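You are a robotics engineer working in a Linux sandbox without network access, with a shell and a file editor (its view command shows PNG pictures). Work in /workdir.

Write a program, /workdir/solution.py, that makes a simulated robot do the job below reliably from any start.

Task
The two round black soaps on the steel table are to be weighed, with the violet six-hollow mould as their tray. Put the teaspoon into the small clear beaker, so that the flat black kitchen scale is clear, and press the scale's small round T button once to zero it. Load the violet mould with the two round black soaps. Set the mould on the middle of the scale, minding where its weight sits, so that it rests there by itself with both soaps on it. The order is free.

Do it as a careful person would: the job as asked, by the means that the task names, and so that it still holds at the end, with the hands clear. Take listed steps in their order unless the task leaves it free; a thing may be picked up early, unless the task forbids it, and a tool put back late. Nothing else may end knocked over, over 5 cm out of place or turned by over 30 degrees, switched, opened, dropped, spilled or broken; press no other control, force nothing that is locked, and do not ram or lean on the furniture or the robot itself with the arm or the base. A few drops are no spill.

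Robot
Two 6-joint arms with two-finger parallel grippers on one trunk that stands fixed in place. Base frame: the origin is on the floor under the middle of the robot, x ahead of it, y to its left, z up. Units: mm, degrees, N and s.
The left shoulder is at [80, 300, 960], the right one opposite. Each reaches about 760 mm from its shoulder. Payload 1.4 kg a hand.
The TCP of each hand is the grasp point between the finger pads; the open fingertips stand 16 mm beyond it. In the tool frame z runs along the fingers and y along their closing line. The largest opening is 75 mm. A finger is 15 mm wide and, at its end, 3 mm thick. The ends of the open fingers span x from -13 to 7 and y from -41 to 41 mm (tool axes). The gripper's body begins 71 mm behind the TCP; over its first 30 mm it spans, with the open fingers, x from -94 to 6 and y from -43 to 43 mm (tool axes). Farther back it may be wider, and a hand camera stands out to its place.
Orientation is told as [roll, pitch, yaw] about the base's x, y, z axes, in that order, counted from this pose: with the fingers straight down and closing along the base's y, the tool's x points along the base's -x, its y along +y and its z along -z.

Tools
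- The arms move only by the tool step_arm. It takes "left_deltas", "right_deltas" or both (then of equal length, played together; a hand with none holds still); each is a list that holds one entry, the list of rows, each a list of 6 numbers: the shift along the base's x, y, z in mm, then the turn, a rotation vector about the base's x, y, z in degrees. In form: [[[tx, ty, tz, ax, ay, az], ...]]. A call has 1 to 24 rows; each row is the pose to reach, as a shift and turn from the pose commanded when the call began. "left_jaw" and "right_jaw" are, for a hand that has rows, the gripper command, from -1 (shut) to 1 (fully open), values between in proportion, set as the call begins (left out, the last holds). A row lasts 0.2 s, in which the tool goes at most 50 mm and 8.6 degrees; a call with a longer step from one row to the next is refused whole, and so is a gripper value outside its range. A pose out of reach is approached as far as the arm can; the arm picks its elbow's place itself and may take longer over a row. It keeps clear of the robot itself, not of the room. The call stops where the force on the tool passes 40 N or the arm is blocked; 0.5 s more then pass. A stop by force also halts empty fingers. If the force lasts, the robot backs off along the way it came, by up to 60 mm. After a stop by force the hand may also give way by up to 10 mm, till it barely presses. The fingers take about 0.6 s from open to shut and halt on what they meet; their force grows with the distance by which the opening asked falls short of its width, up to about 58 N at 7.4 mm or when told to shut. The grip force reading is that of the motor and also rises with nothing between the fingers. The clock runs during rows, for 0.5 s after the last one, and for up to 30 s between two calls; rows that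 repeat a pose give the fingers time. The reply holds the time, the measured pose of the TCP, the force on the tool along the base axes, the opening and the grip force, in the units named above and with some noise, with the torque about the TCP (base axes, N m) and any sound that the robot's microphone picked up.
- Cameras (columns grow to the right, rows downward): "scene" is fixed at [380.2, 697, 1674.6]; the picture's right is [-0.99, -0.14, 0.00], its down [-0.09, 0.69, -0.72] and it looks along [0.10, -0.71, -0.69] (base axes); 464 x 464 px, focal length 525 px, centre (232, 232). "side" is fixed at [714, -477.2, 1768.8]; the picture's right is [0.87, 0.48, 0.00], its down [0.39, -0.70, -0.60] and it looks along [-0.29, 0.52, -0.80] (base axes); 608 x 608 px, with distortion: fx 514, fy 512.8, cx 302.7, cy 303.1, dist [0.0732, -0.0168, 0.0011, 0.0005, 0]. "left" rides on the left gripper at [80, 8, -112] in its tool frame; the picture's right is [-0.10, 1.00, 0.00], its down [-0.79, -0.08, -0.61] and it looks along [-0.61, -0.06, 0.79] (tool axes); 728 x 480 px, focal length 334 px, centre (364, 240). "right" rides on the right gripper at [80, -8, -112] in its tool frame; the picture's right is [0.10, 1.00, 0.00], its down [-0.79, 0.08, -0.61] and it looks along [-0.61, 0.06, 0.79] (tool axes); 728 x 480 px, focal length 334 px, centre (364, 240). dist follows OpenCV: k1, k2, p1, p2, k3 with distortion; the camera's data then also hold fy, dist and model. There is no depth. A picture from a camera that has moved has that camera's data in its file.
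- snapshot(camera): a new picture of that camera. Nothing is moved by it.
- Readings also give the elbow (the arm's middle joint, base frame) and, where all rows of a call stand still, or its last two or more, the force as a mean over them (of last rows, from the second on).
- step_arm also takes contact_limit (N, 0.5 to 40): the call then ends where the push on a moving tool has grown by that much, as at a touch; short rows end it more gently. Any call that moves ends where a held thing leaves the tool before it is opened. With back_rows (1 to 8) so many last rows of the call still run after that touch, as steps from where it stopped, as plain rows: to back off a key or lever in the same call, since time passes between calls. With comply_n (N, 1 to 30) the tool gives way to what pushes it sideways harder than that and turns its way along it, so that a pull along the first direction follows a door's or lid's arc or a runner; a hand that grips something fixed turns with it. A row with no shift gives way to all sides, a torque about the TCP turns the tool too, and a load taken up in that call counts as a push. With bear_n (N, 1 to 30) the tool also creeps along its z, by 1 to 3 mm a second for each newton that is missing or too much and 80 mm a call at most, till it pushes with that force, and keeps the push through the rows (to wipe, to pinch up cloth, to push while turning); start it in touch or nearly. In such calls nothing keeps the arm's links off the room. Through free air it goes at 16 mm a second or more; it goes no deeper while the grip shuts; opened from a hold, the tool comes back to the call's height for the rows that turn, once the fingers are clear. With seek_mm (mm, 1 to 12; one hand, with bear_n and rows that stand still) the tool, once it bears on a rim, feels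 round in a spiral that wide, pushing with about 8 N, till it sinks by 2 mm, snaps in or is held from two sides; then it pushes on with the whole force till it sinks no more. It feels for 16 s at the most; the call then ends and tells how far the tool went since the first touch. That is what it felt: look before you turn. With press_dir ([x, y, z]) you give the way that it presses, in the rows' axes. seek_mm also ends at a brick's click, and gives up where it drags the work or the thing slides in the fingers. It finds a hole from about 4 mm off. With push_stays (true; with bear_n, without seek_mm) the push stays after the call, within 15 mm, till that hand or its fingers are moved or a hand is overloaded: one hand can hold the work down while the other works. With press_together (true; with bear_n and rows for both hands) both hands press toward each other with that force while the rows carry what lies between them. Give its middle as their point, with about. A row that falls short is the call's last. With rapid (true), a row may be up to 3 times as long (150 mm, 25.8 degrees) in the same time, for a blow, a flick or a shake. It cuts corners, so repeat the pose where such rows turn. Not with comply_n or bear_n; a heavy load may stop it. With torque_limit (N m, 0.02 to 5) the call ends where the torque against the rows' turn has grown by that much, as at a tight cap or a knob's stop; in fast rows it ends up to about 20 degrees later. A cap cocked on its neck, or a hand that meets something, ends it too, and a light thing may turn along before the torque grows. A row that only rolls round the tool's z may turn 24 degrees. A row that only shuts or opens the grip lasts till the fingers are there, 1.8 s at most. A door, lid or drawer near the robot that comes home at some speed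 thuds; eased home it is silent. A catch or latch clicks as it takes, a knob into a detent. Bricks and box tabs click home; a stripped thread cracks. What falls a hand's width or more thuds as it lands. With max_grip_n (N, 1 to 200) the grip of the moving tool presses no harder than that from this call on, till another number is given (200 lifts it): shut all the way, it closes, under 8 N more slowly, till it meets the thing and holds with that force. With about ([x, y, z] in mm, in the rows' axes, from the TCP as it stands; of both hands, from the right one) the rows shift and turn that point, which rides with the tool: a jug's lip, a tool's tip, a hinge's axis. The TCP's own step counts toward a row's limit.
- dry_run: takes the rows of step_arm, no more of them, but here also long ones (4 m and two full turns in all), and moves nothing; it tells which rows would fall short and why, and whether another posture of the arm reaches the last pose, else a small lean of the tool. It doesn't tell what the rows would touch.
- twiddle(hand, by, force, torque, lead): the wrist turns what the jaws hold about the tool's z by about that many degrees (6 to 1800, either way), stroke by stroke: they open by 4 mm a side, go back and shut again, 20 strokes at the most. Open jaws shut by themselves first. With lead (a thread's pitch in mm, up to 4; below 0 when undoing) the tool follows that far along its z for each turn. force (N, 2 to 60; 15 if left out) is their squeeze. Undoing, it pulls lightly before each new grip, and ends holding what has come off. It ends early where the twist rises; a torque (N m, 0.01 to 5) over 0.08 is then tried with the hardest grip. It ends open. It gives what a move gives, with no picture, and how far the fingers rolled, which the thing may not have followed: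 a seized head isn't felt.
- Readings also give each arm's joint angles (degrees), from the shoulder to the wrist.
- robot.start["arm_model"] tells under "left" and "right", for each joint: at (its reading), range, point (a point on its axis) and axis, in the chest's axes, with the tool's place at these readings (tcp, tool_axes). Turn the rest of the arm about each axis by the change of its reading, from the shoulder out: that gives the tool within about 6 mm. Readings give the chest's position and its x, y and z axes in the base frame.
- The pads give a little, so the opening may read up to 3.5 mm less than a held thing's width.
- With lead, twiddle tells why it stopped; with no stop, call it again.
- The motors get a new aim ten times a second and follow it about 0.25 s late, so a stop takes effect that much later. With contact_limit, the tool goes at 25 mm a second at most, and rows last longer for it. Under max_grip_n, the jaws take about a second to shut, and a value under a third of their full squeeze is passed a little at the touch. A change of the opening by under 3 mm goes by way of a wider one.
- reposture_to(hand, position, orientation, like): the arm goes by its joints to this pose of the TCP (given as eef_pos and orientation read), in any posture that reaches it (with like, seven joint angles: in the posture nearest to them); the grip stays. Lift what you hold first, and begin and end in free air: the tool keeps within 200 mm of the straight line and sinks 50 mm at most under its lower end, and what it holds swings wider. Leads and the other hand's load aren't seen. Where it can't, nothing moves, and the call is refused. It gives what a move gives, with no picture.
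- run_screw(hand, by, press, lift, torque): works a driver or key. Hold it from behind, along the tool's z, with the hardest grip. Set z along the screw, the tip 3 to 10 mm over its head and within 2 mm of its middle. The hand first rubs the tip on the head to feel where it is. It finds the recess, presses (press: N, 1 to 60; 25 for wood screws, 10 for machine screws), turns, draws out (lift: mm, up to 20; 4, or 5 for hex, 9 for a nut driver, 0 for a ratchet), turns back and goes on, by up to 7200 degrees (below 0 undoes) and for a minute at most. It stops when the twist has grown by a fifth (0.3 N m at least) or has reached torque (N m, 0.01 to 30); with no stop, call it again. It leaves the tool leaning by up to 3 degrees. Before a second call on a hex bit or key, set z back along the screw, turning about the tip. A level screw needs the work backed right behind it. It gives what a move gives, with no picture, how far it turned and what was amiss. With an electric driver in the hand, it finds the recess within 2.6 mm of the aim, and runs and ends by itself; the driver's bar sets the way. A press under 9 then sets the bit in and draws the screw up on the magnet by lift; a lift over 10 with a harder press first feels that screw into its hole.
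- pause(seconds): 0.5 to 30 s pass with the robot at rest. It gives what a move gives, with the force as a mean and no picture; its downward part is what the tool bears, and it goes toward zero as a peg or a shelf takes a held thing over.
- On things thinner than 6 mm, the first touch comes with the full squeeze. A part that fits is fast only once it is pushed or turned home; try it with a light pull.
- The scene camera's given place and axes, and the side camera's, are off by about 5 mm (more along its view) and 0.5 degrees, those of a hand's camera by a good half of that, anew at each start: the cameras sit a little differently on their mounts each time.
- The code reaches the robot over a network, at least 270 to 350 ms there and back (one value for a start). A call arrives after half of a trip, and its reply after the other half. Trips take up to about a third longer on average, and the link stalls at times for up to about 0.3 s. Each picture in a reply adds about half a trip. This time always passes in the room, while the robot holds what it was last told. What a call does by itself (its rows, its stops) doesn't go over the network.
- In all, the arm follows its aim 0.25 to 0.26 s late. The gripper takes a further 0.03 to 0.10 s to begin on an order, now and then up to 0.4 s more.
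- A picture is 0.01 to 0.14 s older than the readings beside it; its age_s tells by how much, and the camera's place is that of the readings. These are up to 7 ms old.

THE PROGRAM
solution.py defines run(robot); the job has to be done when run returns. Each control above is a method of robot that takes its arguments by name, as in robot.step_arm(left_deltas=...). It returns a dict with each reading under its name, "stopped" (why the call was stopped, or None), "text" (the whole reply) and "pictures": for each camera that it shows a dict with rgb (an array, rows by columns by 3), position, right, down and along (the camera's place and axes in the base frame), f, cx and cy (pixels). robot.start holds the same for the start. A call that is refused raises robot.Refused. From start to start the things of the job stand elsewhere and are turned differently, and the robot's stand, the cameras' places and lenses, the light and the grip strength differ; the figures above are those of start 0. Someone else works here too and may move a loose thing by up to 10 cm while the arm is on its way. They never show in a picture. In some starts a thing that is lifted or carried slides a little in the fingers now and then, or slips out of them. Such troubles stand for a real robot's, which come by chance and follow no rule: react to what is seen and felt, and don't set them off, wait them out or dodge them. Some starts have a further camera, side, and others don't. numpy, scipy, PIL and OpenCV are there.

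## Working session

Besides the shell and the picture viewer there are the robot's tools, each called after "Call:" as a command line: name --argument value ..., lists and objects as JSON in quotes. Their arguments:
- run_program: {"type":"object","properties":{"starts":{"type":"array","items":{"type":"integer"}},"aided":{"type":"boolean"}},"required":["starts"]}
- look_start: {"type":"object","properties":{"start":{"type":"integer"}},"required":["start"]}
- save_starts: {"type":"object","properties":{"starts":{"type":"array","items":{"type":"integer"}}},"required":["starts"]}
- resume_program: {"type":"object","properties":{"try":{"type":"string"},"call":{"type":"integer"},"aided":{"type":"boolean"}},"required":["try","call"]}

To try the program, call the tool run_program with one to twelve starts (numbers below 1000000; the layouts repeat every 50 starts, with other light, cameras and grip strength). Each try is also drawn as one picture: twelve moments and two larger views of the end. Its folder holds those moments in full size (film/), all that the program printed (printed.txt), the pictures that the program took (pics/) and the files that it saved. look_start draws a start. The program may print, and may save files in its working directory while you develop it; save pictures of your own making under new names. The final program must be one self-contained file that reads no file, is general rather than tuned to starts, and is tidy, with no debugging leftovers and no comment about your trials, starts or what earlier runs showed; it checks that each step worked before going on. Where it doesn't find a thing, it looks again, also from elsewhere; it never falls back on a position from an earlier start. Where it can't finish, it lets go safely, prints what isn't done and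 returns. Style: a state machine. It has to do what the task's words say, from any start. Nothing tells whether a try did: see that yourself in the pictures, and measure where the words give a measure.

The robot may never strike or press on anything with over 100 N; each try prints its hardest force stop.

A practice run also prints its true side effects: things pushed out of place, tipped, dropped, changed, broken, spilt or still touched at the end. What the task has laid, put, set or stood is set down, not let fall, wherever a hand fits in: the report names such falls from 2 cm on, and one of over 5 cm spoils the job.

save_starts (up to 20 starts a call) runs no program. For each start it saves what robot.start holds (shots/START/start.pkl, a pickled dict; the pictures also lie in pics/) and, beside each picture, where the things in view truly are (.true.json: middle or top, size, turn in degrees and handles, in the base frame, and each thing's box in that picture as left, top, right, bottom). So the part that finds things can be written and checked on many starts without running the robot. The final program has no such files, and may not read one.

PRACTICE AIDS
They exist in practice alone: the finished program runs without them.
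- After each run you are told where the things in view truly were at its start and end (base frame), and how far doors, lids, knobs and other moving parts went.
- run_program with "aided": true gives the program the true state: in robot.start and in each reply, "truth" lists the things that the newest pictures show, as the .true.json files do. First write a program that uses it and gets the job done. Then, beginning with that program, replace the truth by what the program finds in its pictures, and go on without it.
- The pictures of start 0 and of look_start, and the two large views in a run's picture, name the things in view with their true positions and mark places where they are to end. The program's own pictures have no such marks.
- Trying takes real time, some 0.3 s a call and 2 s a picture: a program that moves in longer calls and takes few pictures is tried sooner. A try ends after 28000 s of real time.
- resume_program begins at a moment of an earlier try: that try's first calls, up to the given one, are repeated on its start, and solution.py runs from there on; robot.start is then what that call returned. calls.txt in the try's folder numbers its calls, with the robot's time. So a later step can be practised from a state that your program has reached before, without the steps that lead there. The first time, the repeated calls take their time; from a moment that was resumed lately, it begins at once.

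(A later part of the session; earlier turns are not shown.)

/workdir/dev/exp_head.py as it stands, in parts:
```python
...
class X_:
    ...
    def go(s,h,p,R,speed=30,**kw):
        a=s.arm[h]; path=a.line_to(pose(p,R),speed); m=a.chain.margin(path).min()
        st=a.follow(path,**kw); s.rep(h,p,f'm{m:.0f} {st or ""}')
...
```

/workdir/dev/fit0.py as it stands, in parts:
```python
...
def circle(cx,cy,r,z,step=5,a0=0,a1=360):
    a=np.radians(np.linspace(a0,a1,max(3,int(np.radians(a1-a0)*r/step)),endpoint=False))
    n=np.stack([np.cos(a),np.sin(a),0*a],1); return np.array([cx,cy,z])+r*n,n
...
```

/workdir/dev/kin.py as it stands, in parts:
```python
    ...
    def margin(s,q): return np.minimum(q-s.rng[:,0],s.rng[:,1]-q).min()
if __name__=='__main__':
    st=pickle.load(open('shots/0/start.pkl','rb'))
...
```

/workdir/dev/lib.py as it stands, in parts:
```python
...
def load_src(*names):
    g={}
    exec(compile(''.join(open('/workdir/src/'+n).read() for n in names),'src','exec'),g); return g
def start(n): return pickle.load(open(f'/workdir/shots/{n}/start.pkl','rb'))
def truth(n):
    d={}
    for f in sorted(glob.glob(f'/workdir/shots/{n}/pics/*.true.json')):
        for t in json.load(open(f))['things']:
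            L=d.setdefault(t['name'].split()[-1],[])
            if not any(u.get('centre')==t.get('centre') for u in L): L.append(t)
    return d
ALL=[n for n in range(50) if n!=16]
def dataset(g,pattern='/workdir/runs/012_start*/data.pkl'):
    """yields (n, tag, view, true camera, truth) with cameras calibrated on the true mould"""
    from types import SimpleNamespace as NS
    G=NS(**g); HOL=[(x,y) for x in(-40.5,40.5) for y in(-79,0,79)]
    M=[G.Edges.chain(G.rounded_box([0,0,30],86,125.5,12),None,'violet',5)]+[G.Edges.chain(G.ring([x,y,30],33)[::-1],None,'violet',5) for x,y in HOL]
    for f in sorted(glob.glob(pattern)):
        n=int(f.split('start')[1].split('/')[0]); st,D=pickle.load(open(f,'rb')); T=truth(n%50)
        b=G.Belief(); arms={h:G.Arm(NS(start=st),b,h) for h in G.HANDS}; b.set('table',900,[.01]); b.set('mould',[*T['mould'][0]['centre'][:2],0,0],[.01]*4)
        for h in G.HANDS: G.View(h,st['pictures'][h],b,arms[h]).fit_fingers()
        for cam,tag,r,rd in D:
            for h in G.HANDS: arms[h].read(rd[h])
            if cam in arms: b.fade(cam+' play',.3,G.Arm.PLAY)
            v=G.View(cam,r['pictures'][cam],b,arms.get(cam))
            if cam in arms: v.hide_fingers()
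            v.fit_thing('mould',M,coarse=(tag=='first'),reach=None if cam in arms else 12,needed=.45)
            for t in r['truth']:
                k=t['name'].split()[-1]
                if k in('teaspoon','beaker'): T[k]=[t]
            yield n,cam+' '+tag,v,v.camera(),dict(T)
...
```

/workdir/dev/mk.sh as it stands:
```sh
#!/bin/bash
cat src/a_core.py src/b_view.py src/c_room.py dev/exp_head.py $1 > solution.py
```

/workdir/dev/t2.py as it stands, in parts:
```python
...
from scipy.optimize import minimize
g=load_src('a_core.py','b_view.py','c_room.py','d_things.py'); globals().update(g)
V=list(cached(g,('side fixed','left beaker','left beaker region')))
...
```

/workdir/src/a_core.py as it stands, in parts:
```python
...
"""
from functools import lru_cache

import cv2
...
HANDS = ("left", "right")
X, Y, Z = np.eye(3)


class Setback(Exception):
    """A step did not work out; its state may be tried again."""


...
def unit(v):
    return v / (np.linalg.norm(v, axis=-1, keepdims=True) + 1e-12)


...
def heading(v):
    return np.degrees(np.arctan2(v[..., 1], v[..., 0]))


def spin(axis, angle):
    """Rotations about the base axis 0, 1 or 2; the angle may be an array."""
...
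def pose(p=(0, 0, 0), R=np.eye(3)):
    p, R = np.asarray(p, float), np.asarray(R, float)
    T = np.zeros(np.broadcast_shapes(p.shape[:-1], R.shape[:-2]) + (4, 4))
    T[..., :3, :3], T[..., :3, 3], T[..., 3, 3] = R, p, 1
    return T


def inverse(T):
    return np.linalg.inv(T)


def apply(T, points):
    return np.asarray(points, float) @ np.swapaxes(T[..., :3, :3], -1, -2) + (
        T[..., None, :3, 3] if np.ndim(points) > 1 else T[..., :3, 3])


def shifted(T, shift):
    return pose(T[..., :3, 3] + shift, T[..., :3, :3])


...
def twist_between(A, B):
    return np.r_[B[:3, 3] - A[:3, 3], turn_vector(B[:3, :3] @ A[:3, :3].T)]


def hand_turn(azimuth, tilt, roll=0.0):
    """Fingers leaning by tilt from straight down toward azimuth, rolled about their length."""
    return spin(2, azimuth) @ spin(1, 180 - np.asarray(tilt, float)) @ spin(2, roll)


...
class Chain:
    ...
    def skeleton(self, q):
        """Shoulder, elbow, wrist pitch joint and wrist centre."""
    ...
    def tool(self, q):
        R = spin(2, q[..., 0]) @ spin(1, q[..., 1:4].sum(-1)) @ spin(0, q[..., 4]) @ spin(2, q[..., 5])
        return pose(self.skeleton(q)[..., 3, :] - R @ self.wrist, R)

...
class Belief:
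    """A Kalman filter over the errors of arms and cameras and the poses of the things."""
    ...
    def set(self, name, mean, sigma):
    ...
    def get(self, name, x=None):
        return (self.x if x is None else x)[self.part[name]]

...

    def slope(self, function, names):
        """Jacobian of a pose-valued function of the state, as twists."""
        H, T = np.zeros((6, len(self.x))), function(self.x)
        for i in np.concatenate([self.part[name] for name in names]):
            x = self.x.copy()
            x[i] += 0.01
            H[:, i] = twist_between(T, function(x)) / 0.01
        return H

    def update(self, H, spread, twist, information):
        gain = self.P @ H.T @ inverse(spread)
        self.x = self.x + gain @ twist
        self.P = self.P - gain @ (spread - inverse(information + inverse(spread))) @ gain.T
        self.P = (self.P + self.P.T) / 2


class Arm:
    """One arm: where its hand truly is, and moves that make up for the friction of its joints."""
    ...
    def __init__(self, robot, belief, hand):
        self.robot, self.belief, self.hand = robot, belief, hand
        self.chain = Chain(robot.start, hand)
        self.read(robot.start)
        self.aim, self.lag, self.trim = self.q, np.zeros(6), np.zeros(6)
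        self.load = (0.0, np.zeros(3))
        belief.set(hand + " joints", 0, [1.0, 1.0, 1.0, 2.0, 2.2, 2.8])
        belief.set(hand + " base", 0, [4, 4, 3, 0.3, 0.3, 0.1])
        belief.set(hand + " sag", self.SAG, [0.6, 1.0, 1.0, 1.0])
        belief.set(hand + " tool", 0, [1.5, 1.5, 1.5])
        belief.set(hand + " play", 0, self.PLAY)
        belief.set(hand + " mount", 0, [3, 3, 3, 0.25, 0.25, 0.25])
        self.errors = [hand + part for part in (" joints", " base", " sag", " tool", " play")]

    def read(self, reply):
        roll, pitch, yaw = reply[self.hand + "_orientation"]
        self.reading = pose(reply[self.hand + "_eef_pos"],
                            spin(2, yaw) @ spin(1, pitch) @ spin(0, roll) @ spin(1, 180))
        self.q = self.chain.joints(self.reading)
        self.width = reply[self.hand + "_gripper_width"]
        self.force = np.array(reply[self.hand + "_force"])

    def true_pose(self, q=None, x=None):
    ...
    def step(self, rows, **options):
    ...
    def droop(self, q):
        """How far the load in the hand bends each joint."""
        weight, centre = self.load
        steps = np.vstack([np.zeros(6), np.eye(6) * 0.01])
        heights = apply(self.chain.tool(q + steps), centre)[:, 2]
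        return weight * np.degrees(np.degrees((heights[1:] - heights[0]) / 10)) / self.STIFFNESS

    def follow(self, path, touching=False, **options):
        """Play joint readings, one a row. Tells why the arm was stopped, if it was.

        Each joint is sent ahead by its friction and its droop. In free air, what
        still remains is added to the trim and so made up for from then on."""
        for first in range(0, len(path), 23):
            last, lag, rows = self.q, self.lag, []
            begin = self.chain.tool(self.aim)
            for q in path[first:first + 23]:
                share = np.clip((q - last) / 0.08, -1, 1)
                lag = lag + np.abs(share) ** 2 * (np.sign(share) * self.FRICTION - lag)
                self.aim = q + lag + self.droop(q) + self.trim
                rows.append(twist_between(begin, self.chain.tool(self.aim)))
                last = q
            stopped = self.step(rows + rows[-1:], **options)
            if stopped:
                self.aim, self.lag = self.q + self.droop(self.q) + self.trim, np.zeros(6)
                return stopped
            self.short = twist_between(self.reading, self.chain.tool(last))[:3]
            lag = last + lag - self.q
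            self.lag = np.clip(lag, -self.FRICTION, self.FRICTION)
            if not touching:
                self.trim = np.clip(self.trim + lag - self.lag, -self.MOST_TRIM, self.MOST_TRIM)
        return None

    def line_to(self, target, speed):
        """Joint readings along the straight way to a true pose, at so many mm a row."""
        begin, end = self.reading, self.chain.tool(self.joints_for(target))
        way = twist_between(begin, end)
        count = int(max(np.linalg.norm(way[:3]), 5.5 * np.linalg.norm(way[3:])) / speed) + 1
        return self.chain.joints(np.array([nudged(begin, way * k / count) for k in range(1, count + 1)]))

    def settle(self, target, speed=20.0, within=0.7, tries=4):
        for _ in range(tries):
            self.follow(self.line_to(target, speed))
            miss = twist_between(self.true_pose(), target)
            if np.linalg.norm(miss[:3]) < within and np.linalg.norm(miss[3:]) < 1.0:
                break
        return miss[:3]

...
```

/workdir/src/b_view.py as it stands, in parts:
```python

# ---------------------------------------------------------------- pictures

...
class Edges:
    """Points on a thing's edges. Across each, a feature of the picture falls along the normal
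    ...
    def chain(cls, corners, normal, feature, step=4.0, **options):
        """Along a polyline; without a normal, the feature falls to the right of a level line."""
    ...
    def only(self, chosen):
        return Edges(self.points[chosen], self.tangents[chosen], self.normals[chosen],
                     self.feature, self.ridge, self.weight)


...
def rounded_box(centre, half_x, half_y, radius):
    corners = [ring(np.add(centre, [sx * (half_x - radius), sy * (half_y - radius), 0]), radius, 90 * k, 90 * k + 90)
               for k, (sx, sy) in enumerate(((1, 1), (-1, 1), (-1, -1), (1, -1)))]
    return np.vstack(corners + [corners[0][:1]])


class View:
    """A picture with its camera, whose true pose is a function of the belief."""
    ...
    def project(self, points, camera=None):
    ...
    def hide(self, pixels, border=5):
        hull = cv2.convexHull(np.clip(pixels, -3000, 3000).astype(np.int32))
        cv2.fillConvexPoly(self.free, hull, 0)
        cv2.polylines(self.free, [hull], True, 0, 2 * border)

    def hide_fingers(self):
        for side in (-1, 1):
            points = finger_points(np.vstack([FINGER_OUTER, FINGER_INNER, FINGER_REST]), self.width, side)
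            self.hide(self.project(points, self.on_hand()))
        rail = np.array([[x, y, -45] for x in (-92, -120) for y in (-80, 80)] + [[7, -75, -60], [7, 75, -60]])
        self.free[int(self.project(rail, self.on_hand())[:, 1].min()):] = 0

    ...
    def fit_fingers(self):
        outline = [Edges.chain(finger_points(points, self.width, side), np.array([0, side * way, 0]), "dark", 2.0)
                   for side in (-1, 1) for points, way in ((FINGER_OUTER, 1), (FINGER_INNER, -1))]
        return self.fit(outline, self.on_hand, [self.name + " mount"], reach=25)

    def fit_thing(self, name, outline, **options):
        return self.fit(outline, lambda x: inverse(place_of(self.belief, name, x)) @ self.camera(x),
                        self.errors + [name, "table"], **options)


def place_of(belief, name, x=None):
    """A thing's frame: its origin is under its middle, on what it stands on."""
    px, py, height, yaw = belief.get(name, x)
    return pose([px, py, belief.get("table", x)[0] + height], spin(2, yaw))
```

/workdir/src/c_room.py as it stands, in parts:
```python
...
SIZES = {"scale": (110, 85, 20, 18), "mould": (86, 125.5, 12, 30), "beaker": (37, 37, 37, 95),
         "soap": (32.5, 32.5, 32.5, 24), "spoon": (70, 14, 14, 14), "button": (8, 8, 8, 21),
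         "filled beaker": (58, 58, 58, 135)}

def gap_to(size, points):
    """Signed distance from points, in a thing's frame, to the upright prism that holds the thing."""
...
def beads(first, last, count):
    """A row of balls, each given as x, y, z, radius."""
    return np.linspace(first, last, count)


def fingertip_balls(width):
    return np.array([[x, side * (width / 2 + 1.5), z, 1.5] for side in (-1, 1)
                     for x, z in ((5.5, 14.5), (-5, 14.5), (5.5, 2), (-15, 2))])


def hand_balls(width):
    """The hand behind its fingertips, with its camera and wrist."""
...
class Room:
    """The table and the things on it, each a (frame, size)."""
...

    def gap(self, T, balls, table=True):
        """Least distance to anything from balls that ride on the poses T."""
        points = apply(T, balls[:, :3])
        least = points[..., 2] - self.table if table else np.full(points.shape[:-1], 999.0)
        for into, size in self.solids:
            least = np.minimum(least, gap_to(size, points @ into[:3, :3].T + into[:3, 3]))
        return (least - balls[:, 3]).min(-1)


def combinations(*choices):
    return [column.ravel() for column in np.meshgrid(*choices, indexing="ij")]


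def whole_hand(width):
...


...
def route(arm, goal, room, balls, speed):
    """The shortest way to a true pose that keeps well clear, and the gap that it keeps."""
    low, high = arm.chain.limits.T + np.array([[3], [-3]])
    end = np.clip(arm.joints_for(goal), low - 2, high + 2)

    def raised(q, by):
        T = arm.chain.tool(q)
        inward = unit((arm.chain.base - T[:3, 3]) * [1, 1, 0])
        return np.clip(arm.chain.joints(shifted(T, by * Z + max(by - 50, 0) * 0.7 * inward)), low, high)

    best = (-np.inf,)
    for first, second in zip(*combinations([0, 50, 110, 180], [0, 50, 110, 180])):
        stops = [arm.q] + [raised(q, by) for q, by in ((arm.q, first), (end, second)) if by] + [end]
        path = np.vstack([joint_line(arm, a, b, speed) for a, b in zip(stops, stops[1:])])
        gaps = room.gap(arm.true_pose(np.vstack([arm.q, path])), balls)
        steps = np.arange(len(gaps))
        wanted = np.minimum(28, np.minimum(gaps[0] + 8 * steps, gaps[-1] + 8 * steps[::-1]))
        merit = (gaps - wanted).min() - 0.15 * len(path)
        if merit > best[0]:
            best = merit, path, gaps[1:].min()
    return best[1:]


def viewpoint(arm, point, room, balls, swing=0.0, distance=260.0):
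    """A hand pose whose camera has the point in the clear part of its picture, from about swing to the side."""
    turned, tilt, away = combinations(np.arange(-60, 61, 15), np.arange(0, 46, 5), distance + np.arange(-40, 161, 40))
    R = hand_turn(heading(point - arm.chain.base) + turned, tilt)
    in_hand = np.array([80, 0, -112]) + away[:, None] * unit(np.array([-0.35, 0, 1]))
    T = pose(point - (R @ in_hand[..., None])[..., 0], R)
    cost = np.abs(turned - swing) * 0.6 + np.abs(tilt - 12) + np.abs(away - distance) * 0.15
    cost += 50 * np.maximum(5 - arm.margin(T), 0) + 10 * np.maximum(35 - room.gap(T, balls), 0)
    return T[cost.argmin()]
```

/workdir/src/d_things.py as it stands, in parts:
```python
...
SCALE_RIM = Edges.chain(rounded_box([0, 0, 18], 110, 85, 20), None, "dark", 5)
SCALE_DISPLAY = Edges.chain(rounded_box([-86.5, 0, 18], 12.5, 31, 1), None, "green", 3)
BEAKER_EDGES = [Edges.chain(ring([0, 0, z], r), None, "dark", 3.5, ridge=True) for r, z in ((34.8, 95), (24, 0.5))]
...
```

```bash
cd /workdir; python3 - <<'E'
s=open('src/d_things.py').read()
s=s.replace('None, "green", 3)','None, "green", 3, weight=2.0)')
s+='''

Kind = namedtuple("Kind", "outline yaws cell score share")
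KINDS = {"mould": Kind(mould_outline, np.arange(-90, 90, 3), 3.0, 0.35, 0.5),
         "scale": Kind(scale_outline, np.arange(-180, 180, 4), 3.0, 0.45, 0.55),
         "beaker": Kind(beaker_outline, [0], 1.5, 0.33, 0.45),
         "soap": Kind(soap_outline, [0], 2.0, 0.58, 0.6),
         "spoon": Kind(spoon_outline, np.arange(-180, 180, 4), 1.5, 0.5, 0.45)}
SOAPS = ("soap 1", "soap 2")
THINGS = ("mould", "scale", *SOAPS, "beaker", "spoon")
PAN = np.array([18.0, 0, 18])
BUTTON = np.array([-86.0, -55, 21])


def kind_of(name):
    return name.split()[0]


def body_balls(name):
    """Points round the foot and the top of a thing, in its frame."""
    half_x, half_y, radius, height = SIZES[kind_of(name)]
    foot = Edges.chain(rounded_box([0, 0, 0], half_x, half_y, radius), None, None, 16).points
    return np.pad(np.vstack([foot, foot + height * Z]), ((0, 0), (0, 1)))
'''
open('src/d_things.py','w').write(s)
s=open('src/a_core.py').read()
s=s.replace('from functools import lru_cache\n','from collections import Counter, namedtuple\nfrom functools import lru_cache\n')
s=s.replace('''    def slope(self, function, names):''','''    def loosen(self, name, sigma):
        self.P[self.part[name], self.part[name]] += np.square(sigma)

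    def slope(self, function, names):''')
s=s.replace('''            last, lag, rows = self.q, self.lag, []
            begin = self.chain.tool(self.aim)
''','''            last, lag, rows, travelled = self.q, self.lag, [], 0.0
            begin = self.chain.tool(self.aim)
''')
s=s.replace('''                self.aim = q + lag + self.droop(q) + self.trim
''','''                travelled += np.abs(q - last).max()
                self.trim = self.trim * np.exp(-np.abs(q - last).max() / 40)
                self.aim = q + lag + self.droop(q) + self.trim
''')
s=s.replace('''            self.short = twist_between(self.reading, self.chain.tool(last))[:3]
''','')
s=s.replace('''                self.trim = np.clip(self.trim + lag - self.lag, -self.MOST_TRIM, self.MOST_TRIM)''','''                self.trim = np.clip(self.trim + 0.8 * (lag - self.lag), -self.MOST_TRIM, self.MOST_TRIM)''')
s=s.replace("last, lag, rows, travelled = self.q, self.lag, [], 0.0","last, lag, rows = self.q, self.lag, []").replace("                travelled += np.abs(q - last).max()\n","")
s=s.replace('''        self.load = (0.0, np.zeros(3))
''','''        self.load, self.held, self.calibrated = NO_LOAD, None, False
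''')
s=s.replace('''class Setback''','''NO_LOAD = (0.0, np.zeros(3))


class Setback''').replace('X, Y, Z = np.eye(3)\n\n\nNO_LOAD','X, Y, Z = np.eye(3)\nNO_LOAD')
a=s.index('    def settle(')
s=s[:a]+'''    def go(self, path, **options):
        stopped = self.follow(path, **options)
        if stopped:
            raise Setback(f"the {self.hand} arm was stopped: {stopped}")

    def move(self, target, speed, **options):
        self.go(self.line_to(target, speed), **options)

    def settle(self, target, speed=20.0, within=1.2):
        for _ in range(4):
            self.move(target, speed)
            miss = twist_between(self.true_pose(), target)
            if np.linalg.norm(miss[:3]) < within and np.linalg.norm(miss[3:]) < 1.2:
                break

    def set_jaw(self, width, **options):
        self.step([np.zeros(6)] * 5, jaw=width, **options)
'''
open('src/a_core.py','w').write(s)

s=open('src/b_view.py').read()
s=s.replace('''    def hide_fingers(self):''','''    def hide_balls(self, balls):
        camera = self.camera()
        depths = (balls[:, :3] - camera[:3, 3]) @ camera[:3, 2]
        for (u, v), depth, radius in zip(self.project(balls[:, :3], camera), depths, balls[:, 3]):
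            if depth > 60:
                cv2.circle(self.free, (int(u), int(v)), int((radius + 6) * self.focal[0] / depth), 0, -1)

    def hide_fingers(self):''')
open('src/b_view.py','w').write(s)

s=open('src/c_room.py').read()
a=s.index('    def gap(self'); b=s.index('def combinations')
s=s[:a]+'''    def distance(self, points):
        least = points[..., 2] - self.table
        for into, size in self.solids:
            least = np.minimum(least, gap_to(size, points @ into[:3, :3].T + into[:3, 3]))
        return least

    def gap(self, T, balls):
        """Least distance to anything from balls that ride on the poses T."""
        return (self.distance(apply(T, balls[:, :3])) - balls[:, 3]).min(-1)


def moved_balls(T, balls):
    return np.c_[apply(T, balls[:, :3]), balls[:, 3]]


'''+s[b:]
s=s.replace('''def viewpoint(''','''def strain(arm, room, balls, *poses):
    """For each set of hand poses: 0 if all are easy, more near a joint's end or a thing, inf if one can't be."""
    margin = np.min([arm.margin(T) for T in poses], 0)
    gap, near = np.zeros(margin.shape), margin > 2
    gap[near] = np.min([room.gap(T[near], balls) for T in poses], 0)
    return np.where(gap > 2, np.maximum(8 - margin, 0) + np.maximum(10 - gap, 0), np.inf)


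def viewpoint(''')
s=s.replace("combinations([0, 50, 110, 180], [0, 50, 110, 180])","combinations([0, 30, 60, 110, 180], [0, 30, 60, 110, 180])")
open('src/c_room.py','w').write(s)
E
cat > src/e_world.py <<'E'


# ---------------------------------------------------------------- the world as it is believed to be

TABLE = 900.0
WORK_AREA = (np.array([590.0, 20, TABLE]), (220, 540))
Hold = namedtuple("Hold", "name frame origin")


class World:
    """Both arms, the cameras and the things whose places are known."""

    def __init__(self, robot):
        self.robot, self.belief = robot, Belief()
        self.belief.set("table", TABLE, [2.0])
        self.arms = {hand: Arm(robot, self.belief, hand) for hand in HANDS}
        self.fixed = [camera for camera in robot.start["pictures"] if camera not in HANDS]
        self.known, self.spoon_in_beaker = set(), False
        for hand, arm in self.arms.items():
            View(hand, robot.start["pictures"][hand], self.belief, arm).fit_fingers()

    def place(self, name):
        return place_of(self.belief, name)

    def put(self, name, T, sigma=4.0):
        """Believe a thing to stand at about this pose."""
        height = self.ground(T[:3, 3], name)
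        turned = 0.01 if len(KINDS[kind_of(name)].yaws) == 1 else sigma
        self.belief.set(name, [T[0, 3], T[1, 3], height, heading(T[:3, 0])], [sigma, sigma, 0.4, turned])
        self.known.add(name)

    def over(self, name, points):
        """How far outside a thing's footprint the points lie; below 0 inside."""
        return gap_to(SIZES[kind_of(name)], apply(inverse(self.place(name)), points) * [1, 1, 0] - 999 * Z)

    def ground(self, points, name):
        """The height over the table at which a thing would rest at these points."""
        height = np.zeros(np.shape(points)[:-1])
        for support in {"scale": (), "beaker": (), "mould": ("scale",)}.get(name, ("scale", "mould")):
            if support in self.known:
                top = self.belief.get(support)[2] + SIZES[support][3]
                height = np.where(self.over(support, points) < 0, top, height)
        return height

    def room(self, *skip):
        """What a hand has to keep clear of. Till the tall beaker is found, it may stand anywhere."""
        solids = [(self.place(name), SIZES["filled beaker" if name == "beaker" and self.spoon_in_beaker
                                           else kind_of(name)]) for name in sorted(self.known - set(skip))]
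        unseen = "beaker" not in self.known and "beaker" not in skip and not any(a.held for a in self.arms.values())
        return Room(self.belief.get("table")[0] + (SIZES["beaker"][3] if unseen else 0), solids)

    def picture(self, camera):
        """A new picture, with the robot and what it holds masked out."""
        view = View(camera, self.robot.snapshot(camera=camera)["pictures"][camera], self.belief, self.arms.get(camera))
        for arm in self.arms.values():
            if arm is view.arm:
                view.hide_fingers()
            else:
                joints = np.c_[arm.chain.skeleton(arm.q), [55, 55, 45, 45]]
                links = [beads(a, b, 8) for a, b in zip(joints, joints[1:])]
                view.hide_balls(np.vstack(links + [moved_balls(arm.true_pose(), whole_hand(arm.width))]))
            if arm.held:
                view.hide(view.project(apply(arm.true_pose() @ arm.held.frame, body_balls(arm.held.name)[:, :3])))
        return view

    def track(self, view, name, **options):
        """Whether a thing shows where it is believed to be. If so, the belief learns from it."""
        frame, eye = self.place(name), view.camera()[:3, 3]
        in_front, outline = self.room(name, "beaker", "spoon"), []
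        for edges in KINDS[kind_of(name)].outline(apply(inverse(frame), eye)):
            points = apply(frame, edges.points)
            rays = points[:, None] + unit(eye - points)[:, None] * np.arange(6, 200, 8)[:, None]
            outline.append(edges.only(in_front.distance(rays).min(1) > 0))
        return view.fit_thing(name, outline, needed=KINDS[kind_of(name)].share, **options)

    def candidates(self, view, name, centre, reach):
        """The best matches of a thing in a picture, each as (score, pose)."""
        kind, found = KINDS[kind_of(name)], []
        coarse = centre + np.stack(combinations(np.linspace(-1, 1, 25), np.linspace(-1, 1, 25), [0]), 1) * [*reach, 0]
        for height in np.unique(self.ground(coarse, name).round()):
            grid, scores = view.scores(kind.outline, centre * [1, 1, 0] + (TABLE + height) * Z, reach, kind.yaws, kind.cell)
            free = np.abs(self.ground(grid, name) - height) < 3
            for other in self.known - {name, "spoon"}:
                if self.belief.get(other)[2] + SIZES[kind_of(other)][3] > height + 3 > self.belief.get(other)[2]:
                    free &= self.over(other, grid) > (0 if name == "spoon" else min(SIZES[kind_of(name)][:2]) - 12)
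            best = np.where(free, scores.max(0), -1)
            for _ in range(2):
                i, j = np.unravel_index(best.argmax(), best.shape)
                found.append((best[i, j], pose(grid[i, j], spin(2, kind.yaws[scores[:, i, j].argmax()]))))
                best[np.linalg.norm(grid - grid[i, j], axis=-1) < 25] = -1
        return sorted(found, key=lambda match: -match[0])

    def search(self, view, name, centre, reach):
        """Look for a thing anew in a part of the picture."""
        self.known.discard(name)
        for score, T in self.candidates(view, name, centre, reach)[:3]:
            if score > KINDS[kind_of(name)].score:
                self.put(name, T, 10.0)
                if self.track(view, name, reach=10 if view.arm else 5):
                    return True
                self.known.discard(name)
        return False

    def look(self, camera):
        """Take a picture and check in it all that is known. Gives the view and the things seen in place."""
        view = self.picture(camera)
        if view.arm and not view.arm.calibrated:
            view.arm.calibrated = "mould" in self.known and self.track(view, "mould", coarse=True) > 0
            return view, {"mould"} if view.arm.calibrated else set()
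        return view, {name for name in THINGS if name in self.known and self.track(view, name)}
E
cat > src/f_plans.py <<'E'


# ---------------------------------------------------------------- plans
# A grip is the hand's pose in the frame of the thing that it takes.

Handling = namedtuple("Handling", "opening squeeze widths near weight")
HANDLING = {"spoon": Handling(22, 30, (4.3, 11), 10, 0.25), "soap": Handling(75, 30, (58, 68), 27, 0.9),
            "mould": Handling(56, 200, (12, 27), 27, 1.2), "beaker": Handling(26, 15, (0.5, 9), 25, 0.8)}
HOVER = 50 * Z
SOAP_SPOTS = np.array([[12, 39.5, 30], [12, -39.5, 30]])


def pinch(point, R, in_hand):
    """The hand pose with the turn R that brings a point of the hand to the given point."""
    return pose(point - R @ np.asarray(in_hand, float), R)


def spoon_grips():
    """Grips across the handle with the fingertips on the ground, and what each costs in firmness."""
    along, flip, pitch, lean = combinations([-30, -40], [0, 180], np.arange(-20, 56, 5), [-20, -10, 0, 10, 20])
    R = spin(0, lean) @ hand_turn(flip, pitch)
    grips = pinch(along[:, None] * X, R, [0, 0, 12])
    lowest = apply(grips, fingertip_balls(9)[:, :3])[..., 2].min(1) - 1.5
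    return shifted(grips, -lowest[:, None] * Z), (lean / 9) ** 2 + np.maximum(np.abs(pitch) - 35, 0) / 5 + (along < -35)


def spoon_drops(beaker):
    """Poses of the spoon, bowl down, over the beaker and standing in it, and what each costs."""
    toward, lean, roll = combinations(np.arange(0, 360, 45), [0, 10, 20], np.arange(0, 360, 15))
    toward, lean, roll = (v[(lean > 0) | (toward == 0)] for v in (toward, lean, roll))
    R = spin(2, toward) @ spin(1, 90 - lean) @ spin(0, roll)
    inside = pinch(beaker + (7 + 40 * np.cos(np.radians(lean)))[:, None] * Z, R, [30, 0, 8])
    return pinch(beaker + 142 * Z, R, [48, 0, 8]), inside, (lean / 10) ** 2


def insertion_costs(world, arm, grips):
    above, inside, cost = spoon_drops(world.place("beaker")[:3, 3])
    return cost + strain(arm, world.room("spoon"), whole_hand(26), above @ grips[:, None], inside @ grips[:, None])


def plan_spoon(world):
    """The arm, its grip and the pose in which to lay the spoon down again; None if it can go into the beaker."""
    grips, firmness = spoon_grips()
    x, y, yaw = combinations(np.arange(-60, 61, 30), np.arange(-50, 51, 25), np.arange(0, 360, 15))
    spots = pose(np.c_[x, y, 0 * x + 18], spin(2, yaw))
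    spine = apply(spots, np.linspace([-66, 0, 0], [58, 0, 0], 7))
    safe = (gap_to(SIZES["scale"], spine - 999 * Z) < -8) & (np.linalg.norm(spine - BUTTON, axis=-1) > 32)
    spots = np.concatenate([[world.place("spoon")], world.place("scale") @ spots[safe.all(1)]])
    poses, arms = spots[:, None] @ grips, list(world.arms.values())
    room = world.room("spoon")
    lying = np.stack([strain(arm, room, hand_balls(22), poses, shifted(poses, 0.6 * HOVER)) for arm in arms], 1)
    finish = np.stack([insertion_costs(world, arm, grips).min(1) for arm in arms])
    onward = finish
    for _ in range(4):
        remaining = (lying + firmness + onward).min((1, 2))
        relaid = 14 + lying[1:] + remaining[1:, None, None]
        onward = np.minimum(finish, relaid.min(0))
    total = lying[0] + firmness + onward
    if not np.isfinite(total.min()):
        raise Setback("no hand can get the spoon into the beaker from where it lies")
    a, g = np.unravel_index(total.argmin(), total.shape)
    return arms[a], grips[g], None if finish[a, g] <= onward[a, g] else spots[1 + relaid[:, a, g].argmin()]


def plan_soap(world, name, spot):
    """The arm, its grip and the soap's pose on the spot."""
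    turned, tilt = np.meshgrid(np.arange(-75, 76, 5), np.arange(15, 61, 5))
    room, frame, best = world.room(name), world.place(name), (np.inf,)
    for arm in world.arms.values():
        ends = [pinch(point + 16.5 * Z, hand_turn(heading(point - arm.chain.base) + turned, tilt), [-2, 0, 8])
                for point in (frame[:3, 3], spot)]
        take, leave = (strain(arm, room, whole_hand(75), T, shifted(T, HOVER)) + np.abs(turned) / 30 for T in ends)
        costs = take.min(1) + leave.min(1) + np.abs(tilt[:, 0] - 28) / 8
        k = costs.argmin()
        if costs[k] < best[0]:
            grip = inverse(frame) @ ends[0][k, take[k].argmin()]
            best = costs[k], arm, grip, ends[1][k, leave[k].argmin()] @ inverse(grip)
    if not np.isfinite(best[0]):
        raise Setback(f"no hand can bring {name} to the mould")
    return best[1:]


def facing_robot(mould):
    """The turn of the mould's frame, none or half, after which its x points away from the robot."""
    return pose(R=spin(2, 0 if mould[0, 0] > 0 else 180))


def plan_mould(world, beaker_stays=True):
    """The arm, its grip on a wall between two hollows and the mould's pose on the pan."""
    mould, scale = world.place("mould"), world.place("scale")
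    wall, tilt = combinations([-39.5, 39.5], np.arange(40, 61, 5))
    grips = facing_robot(mould) @ pose(np.c_[0 * wall - 46.5, wall, 0 * wall + 25], hand_turn(0, tilt))
    aside, yaw = combinations(np.arange(0, -31, -3), np.arange(0, 51, 5))
    goals = scale @ pose(PAN + np.c_[0 * aside - 2, aside, 0 * aside], spin(2, yaw)) @ facing_robot(mould)
    cost = np.abs(aside) * 0.7 + np.abs(yaw - 10) / 10 + np.abs(tilt - 48)[:, None] / 5
    crowding = 12 + SIZES["beaker"][0] - np.array([
        gap_to(SIZES["mould"], apply(inverse(goal), world.place("beaker")[:3, 3]) - 999 * Z) for goal in goals])
    cost = cost + np.maximum(crowding, 0) * (1.5 if beaker_stays else 0.2) + 99 * (crowding > 12) * beaker_stays
    room, best = world.room("mould", "spoon", *(() if beaker_stays else ("beaker",))), (np.inf,)
    for arm in world.arms.values():
        take, leave = mould @ grips, goals @ grips[:, None]
        costs = cost + strain(arm, world.room("mould", *SOAPS, "spoon", "beaker")  if not beaker_stays else room, whole_hand(56), take, shifted(take, HOVER))[:, None] + strain(
            arm, world.room("mould", "spoon", *SOAPS, *(() if beaker_stays else ("beaker",))), whole_hand(56), leave, shifted(leave, 0.6 * HOVER))
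        g, k = np.unravel_index(costs.argmin(), costs.shape)
        if costs[g, k] < best[0]:
            best = costs[g, k], arm, grips[g], goals[k], crowding[k]
    if not np.isfinite(best[0]):
        raise Setback("no hand can bring the mould to the scale")
    return best[1:]


def plan_beaker(world, goal):
    """The arm and its grip on the rim with which the beaker can be set at the goal."""
    side, turned, tilt = combinations([-1, 1], np.arange(-60, 61, 10), np.arange(10, 46, 5))
    frame, best = world.place("beaker"), (np.inf,)
    for arm in world.arms.values():
        toward = heading(frame[:3, 3] - arm.chain.base) - heading(frame[:3, 0]) + turned
        grips = pinch(spin(2, toward) @ Y * 33.5 * side[:, None] + 84 * Z, hand_turn(toward, tilt), [-2, 0, 8])
        costs = np.abs(turned) / 30 + tilt / 8 + strain(
            arm, world.room("beaker"), whole_hand(26), frame @ grips, shifted(frame @ grips, HOVER), goal @ grips)
        if costs.min() < best[0]:
            best = costs.min(), arm, grips[costs.argmin()]
    if not np.isfinite(best[0]):
        raise Setback("no hand can shift the beaker")
    return best[1:]


def plan_button(world):
    """The arm, and the pose in the scale's frame in which its shut fingertips touch the T button."""
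    turned, tilt = combinations(np.arange(-45, 46, 15), np.arange(10, 51, 5))
    scale, best = world.place("scale"), (np.inf,)
    for arm in world.arms.values():
        toward = heading(apply(scale, BUTTON) - arm.chain.base) - heading(scale[:3, 0]) + turned
        touches = pinch(BUTTON, hand_turn(toward, tilt), [5, 0, 16])
        T = scale @ touches
        costs = np.abs(turned) / 30 + tilt / 5 + strain(arm, world.room(), hand_balls(0), T, shifted(T, HOVER))
        if costs.min() < best[0]:
            best = costs.min(), arm, touches[costs.argmin()]
    if not np.isfinite(best[0]):
        raise Setback("no hand reaches the T button")
    return best[1:]
E
cat > dev/t.py <<'E'
from lib import *; import time
from types import SimpleNamespace as NS
g=load_src('a_core.py','b_view.py','c_room.py','d_things.py','e_world.py','f_plans.py'); globals().update(g)
def world(n):
    w=World(NS(start=start(n))); T=truth(n); P=lambda t,y=0: pose([*t['centre'][:2],900],spin(2,y))
    w.put('scale',P(T['scale'][0])); w.put('mould',P(T['mould'][0])); w.put('beaker',P(T['beaker'][0])); w.put('spoon',P(T['teaspoon'][0],T['teaspoon'][0]['yaw']))
    for k,t in enumerate(sorted(T['soap'],key=lambda t:-t['centre'][0])): w.put(SOAPS[k],P(t))
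    return w
tl=lambda T: int(round(np.degrees(np.arccos(-T[2,2]))))
if __name__=='__main__':
  for n in ALL[int(sys.argv[1])::2]:
    w=world(n); t0=time.time(); o=[str(n)]
    try:
        a,G,goal,cr=plan_mould(w,False); o.append(f'crowd {cr:.0f}')
        for k in range(5):
            a,G,S=plan_spoon(w); o.append(f'{a.hand[0]}:{"B" if G[0,0]<0 else "A"}{np.degrees(np.arcsin(G[0,2])):.0f},{np.degrees(np.arcsin(G[1,2])):.0f}')
            if S is None: break
            w.put('spoon',S)
        w.known.discard('spoon'); w.spoon_in_beaker=True
        a,G=plan_button(w); o.append(f'| btn {a.hand[0]}{tl(G)}')
        for k in (0,1):
            a,G,S=plan_soap(w,SOAPS[k],apply(w.place('mould'),SOAP_SPOTS[k])); w.put(SOAPS[k],S); o.append(f'soap {a.hand[0]}{tl(G)}')
        a,G,goal,cr=plan_mould(w); r=inverse(w.place('scale'))@goal; o.append(f'| mould {a.hand[0]}{tl(G)} {G[1,3]} off {r[1,3]:.0f} yaw {heading(r[:3,0]):.0f} cr {cr:.0f}')
    except Setback as e: o.append(str(e))
    print(*o,f'{time.time()-t0:.0f}s',flush=True)
E
cd dev; python3 t.py 0 > /tmp/a.txt & python3 t.py 1 >/tmp/b.txt; wait; sort -n /tmp/a.txt /tmp/b.txt
```

```text
0 crowd -2 l:A20,-9 | btn l20 soap r35 soap r25 | mould l50 39.5 off 0 yaw 10 cr -2 4s
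1 crowd -136 l:A-45,7 l:A-10,10 | btn l20 soap r35 soap r25 | mould l50 39.5 off 0 yaw 10 cr -136 8s
2 crowd -101 l:A-35,-16 l:A20,-9 | btn l25 soap r30 soap r25 | mould l50 39.5 off 0 yaw 10 cr -101 9s
3 crowd -18 l:A-35,0 r:A15,-19 | btn r25 soap r30 soap r20 | mould r50 -39.5 off 0 yaw 10 cr -18 8s
4 crowd -42 l:B40,0 | btn l25 soap r30 soap r25 | mould l50 39.5 off 0 yaw 10 cr -42 4s
5 crowd -114 l:B30,0 | btn l20 soap r35 soap r25 | mould l50 39.5 off 0 yaw 10 cr -114 4s
6 crowd -12 l:A-45,0 l:A-10,10 | btn l25 soap r30 soap r25 | mould l50 39.5 off 0 yaw 10 cr -12 7s
7 crowd -86 l:B35,8 | btn l25 soap r30 soap r25 | mould l50 39.5 off 0 yaw 10 cr -86 4s
8 crowd -107 l:B40,8 | btn r25 soap r30 soap r20 | mould r50 -39.5 off 0 yaw 10 cr -107 3s
9 crowd -47 l:A-10,20 | btn l15 soap r20 soap r25 | mould l50 39.5 off 0 yaw 10 cr -47 4s
10 crowd -80 l:A-40,8 l:A-10,20 | btn l30 soap r40 soap r35 | mould l50 39.5 off 0 yaw 10 cr -80 9s
11 crowd 30 l:B30,0 | btn l20 soap r35 soap r25 | mould l50 39.5 off -30 yaw 10 cr 1 4s
12 crowd -108 l:A20,9 | btn l25 soap r30 soap r25 | mould l50 39.5 off 0 yaw 10 cr -108 5s
13 crowd -74 l:A-0,20 | btn l20 soap r35 soap r25 | mould l50 39.5 off 0 yaw 10 cr -74 3s
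14 crowd -3 l:B35,8 | btn l20 soap r35 soap r25 | mould l50 39.5 off 0 yaw 30 cr -3 4s
15 crowd -17 l:B35,0 | btn l25 soap r30 soap r25 | mould l50 39.5 off 0 yaw 10 cr -17 4s
17 crowd -23 l:A-10,20 | btn l25 soap r30 soap r25 | mould l50 39.5 off 0 yaw 10 cr -23 4s
18 crowd 5 l:A-10,-20 | btn r25 soap r30 soap r20 | mould r50 -39.5 off -3 yaw 0 cr -0 3s
19 crowd -133 l:A-40,8 l:A-10,10 | btn l25 soap r30 soap r25 | mould l50 39.5 off 0 yaw 10 cr -133 7s
20 crowd -39 l:B35,0 | btn l25 soap r30 soap r25 | mould l50 39.5 off 0 yaw 10 cr -39 3s
21 crowd 26 l:B35,0 | btn r25 soap r30 soap r20 | mould r50 -39.5 off -27 yaw 10 cr -1 4s
22 crowd -24 l:B35,0 | btn l20 soap r35 soap r25 | mould l50 39.5 off 0 yaw 10 cr -24 4s
23 crowd -3 l:A-50,13 l:A-10,20 | btn l25 soap r40 soap r35 | mould l50 39.5 off 0 yaw 5 cr -3 7s
24 crowd -70 l:B40,8 | btn l25 soap r30 soap r25 | mould l50 39.5 off 0 yaw 10 cr -70 4s
25 crowd -29 l:A-0,-20 | btn l25 soap r30 soap r25 | mould l50 39.5 off 0 yaw 10 cr -29 3s
26 crowd 2 no hand can get the spoon into the beaker from where it lies 4s
27 crowd -6 l:A-55,0 l:A-10,10 | btn l25 soap r30 soap r25 | mould l50 39.5 off 0 yaw 10 cr -6 7s
28 crowd -30 l:A-35,0 l:A-0,10 | btn l15 soap r20 soap r25 | mould l50 39.5 off 0 yaw 10 cr -30 8s
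29 crowd -59 l:A10,-10 | btn l20 soap r20 soap r25 | mould r50 -39.5 off 0 yaw 10 cr -59 3s
30 crowd -68 r:A10,-20 | btn l35 soap r40 soap r30 | mould r50 -39.5 off 0 yaw 10 cr -68 3s
31 crowd -103 l:A-40,0 l:A-10,10 | btn l20 soap r35 soap r25 | mould l50 39.5 off 0 yaw 10 cr -103 6s
32 crowd -51 l:A-40,0 l:A-10,20 | btn l25 soap r40 soap r35 | mould l50 39.5 off 0 yaw 10 cr -51 6s
33 crowd -67 l:A-50,0 l:A-10,20 | btn l30 soap r40 soap r35 | mould l50 39.5 off 0 yaw 10 cr -67 6s
34 crowd -22 l:B30,17 | btn l25 soap r30 soap r25 | mould l50 39.5 off 0 yaw 10 cr -22 3s
35 crowd -55 l:B30,0 | btn l15 soap r25 soap r25 | mould l50 -39.5 off 0 yaw 10 cr -55 3s
36 crowd -83 l:A-30,0 l:A-0,10 | btn l15 soap r20 soap r25 | mould l50 39.5 off 0 yaw 10 cr -83 6s
37 crowd 2 l:A-45,0 l:A-10,10 | btn l25 soap r30 soap r25 | mould l50 39.5 off 0 yaw 35 cr -1 5s
38 crowd -25 l:B30,17 | btn l25 soap r30 soap r25 | mould l50 39.5 off 0 yaw 10 cr -25 3s
39 crowd -88 l:B30,9 | btn l25 soap r30 soap r25 | mould l50 39.5 off 0 yaw 10 cr -88 3s
40 crowd 22 l:B30,0 | btn l15 soap r25 soap r25 | mould l50 -39.5 off -21 yaw 5 cr -0 3s
41 crowd -66 l:A20,19 | btn l20 soap r20 soap r25 | mould r50 -39.5 off 0 yaw 10 cr -66 3s
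42 crowd -6 l:A15,10 | btn l25 soap r30 soap r25 | mould l50 39.5 off 0 yaw 35 cr -6 3s
43 crowd -72 l:B40,-8 | btn l30 soap r40 soap r35 | mould l50 39.5 off 0 yaw 10 cr -72 3s
44 crowd -124 l:A-30,17 l:A-0,20 | btn l25 soap r40 soap r35 | mould l50 39.5 off 0 yaw 10 cr -124 6s
45 crowd -31 l:B45,7 | btn l30 soap r40 soap r35 | mould l50 39.5 off 0 yaw 10 cr -31 3s
46 crowd -86 l:B35,0 | btn l35 soap r40 soap r30 | mould r50 -39.5 off 0 yaw 10 cr -86 3s
47 crowd -17 l:B35,0 | btn l25 soap r30 soap r25 | mould l50 39.5 off 0 yaw 10 cr -17 3s
48 crowd -69 l:B30,0 | btn l15 soap r20 soap r25 | mould l50 39.5 off 0 yaw 10 cr -69 3s
49 crowd 15 no hand can get the spoon into the beaker from where it lies 3s
```

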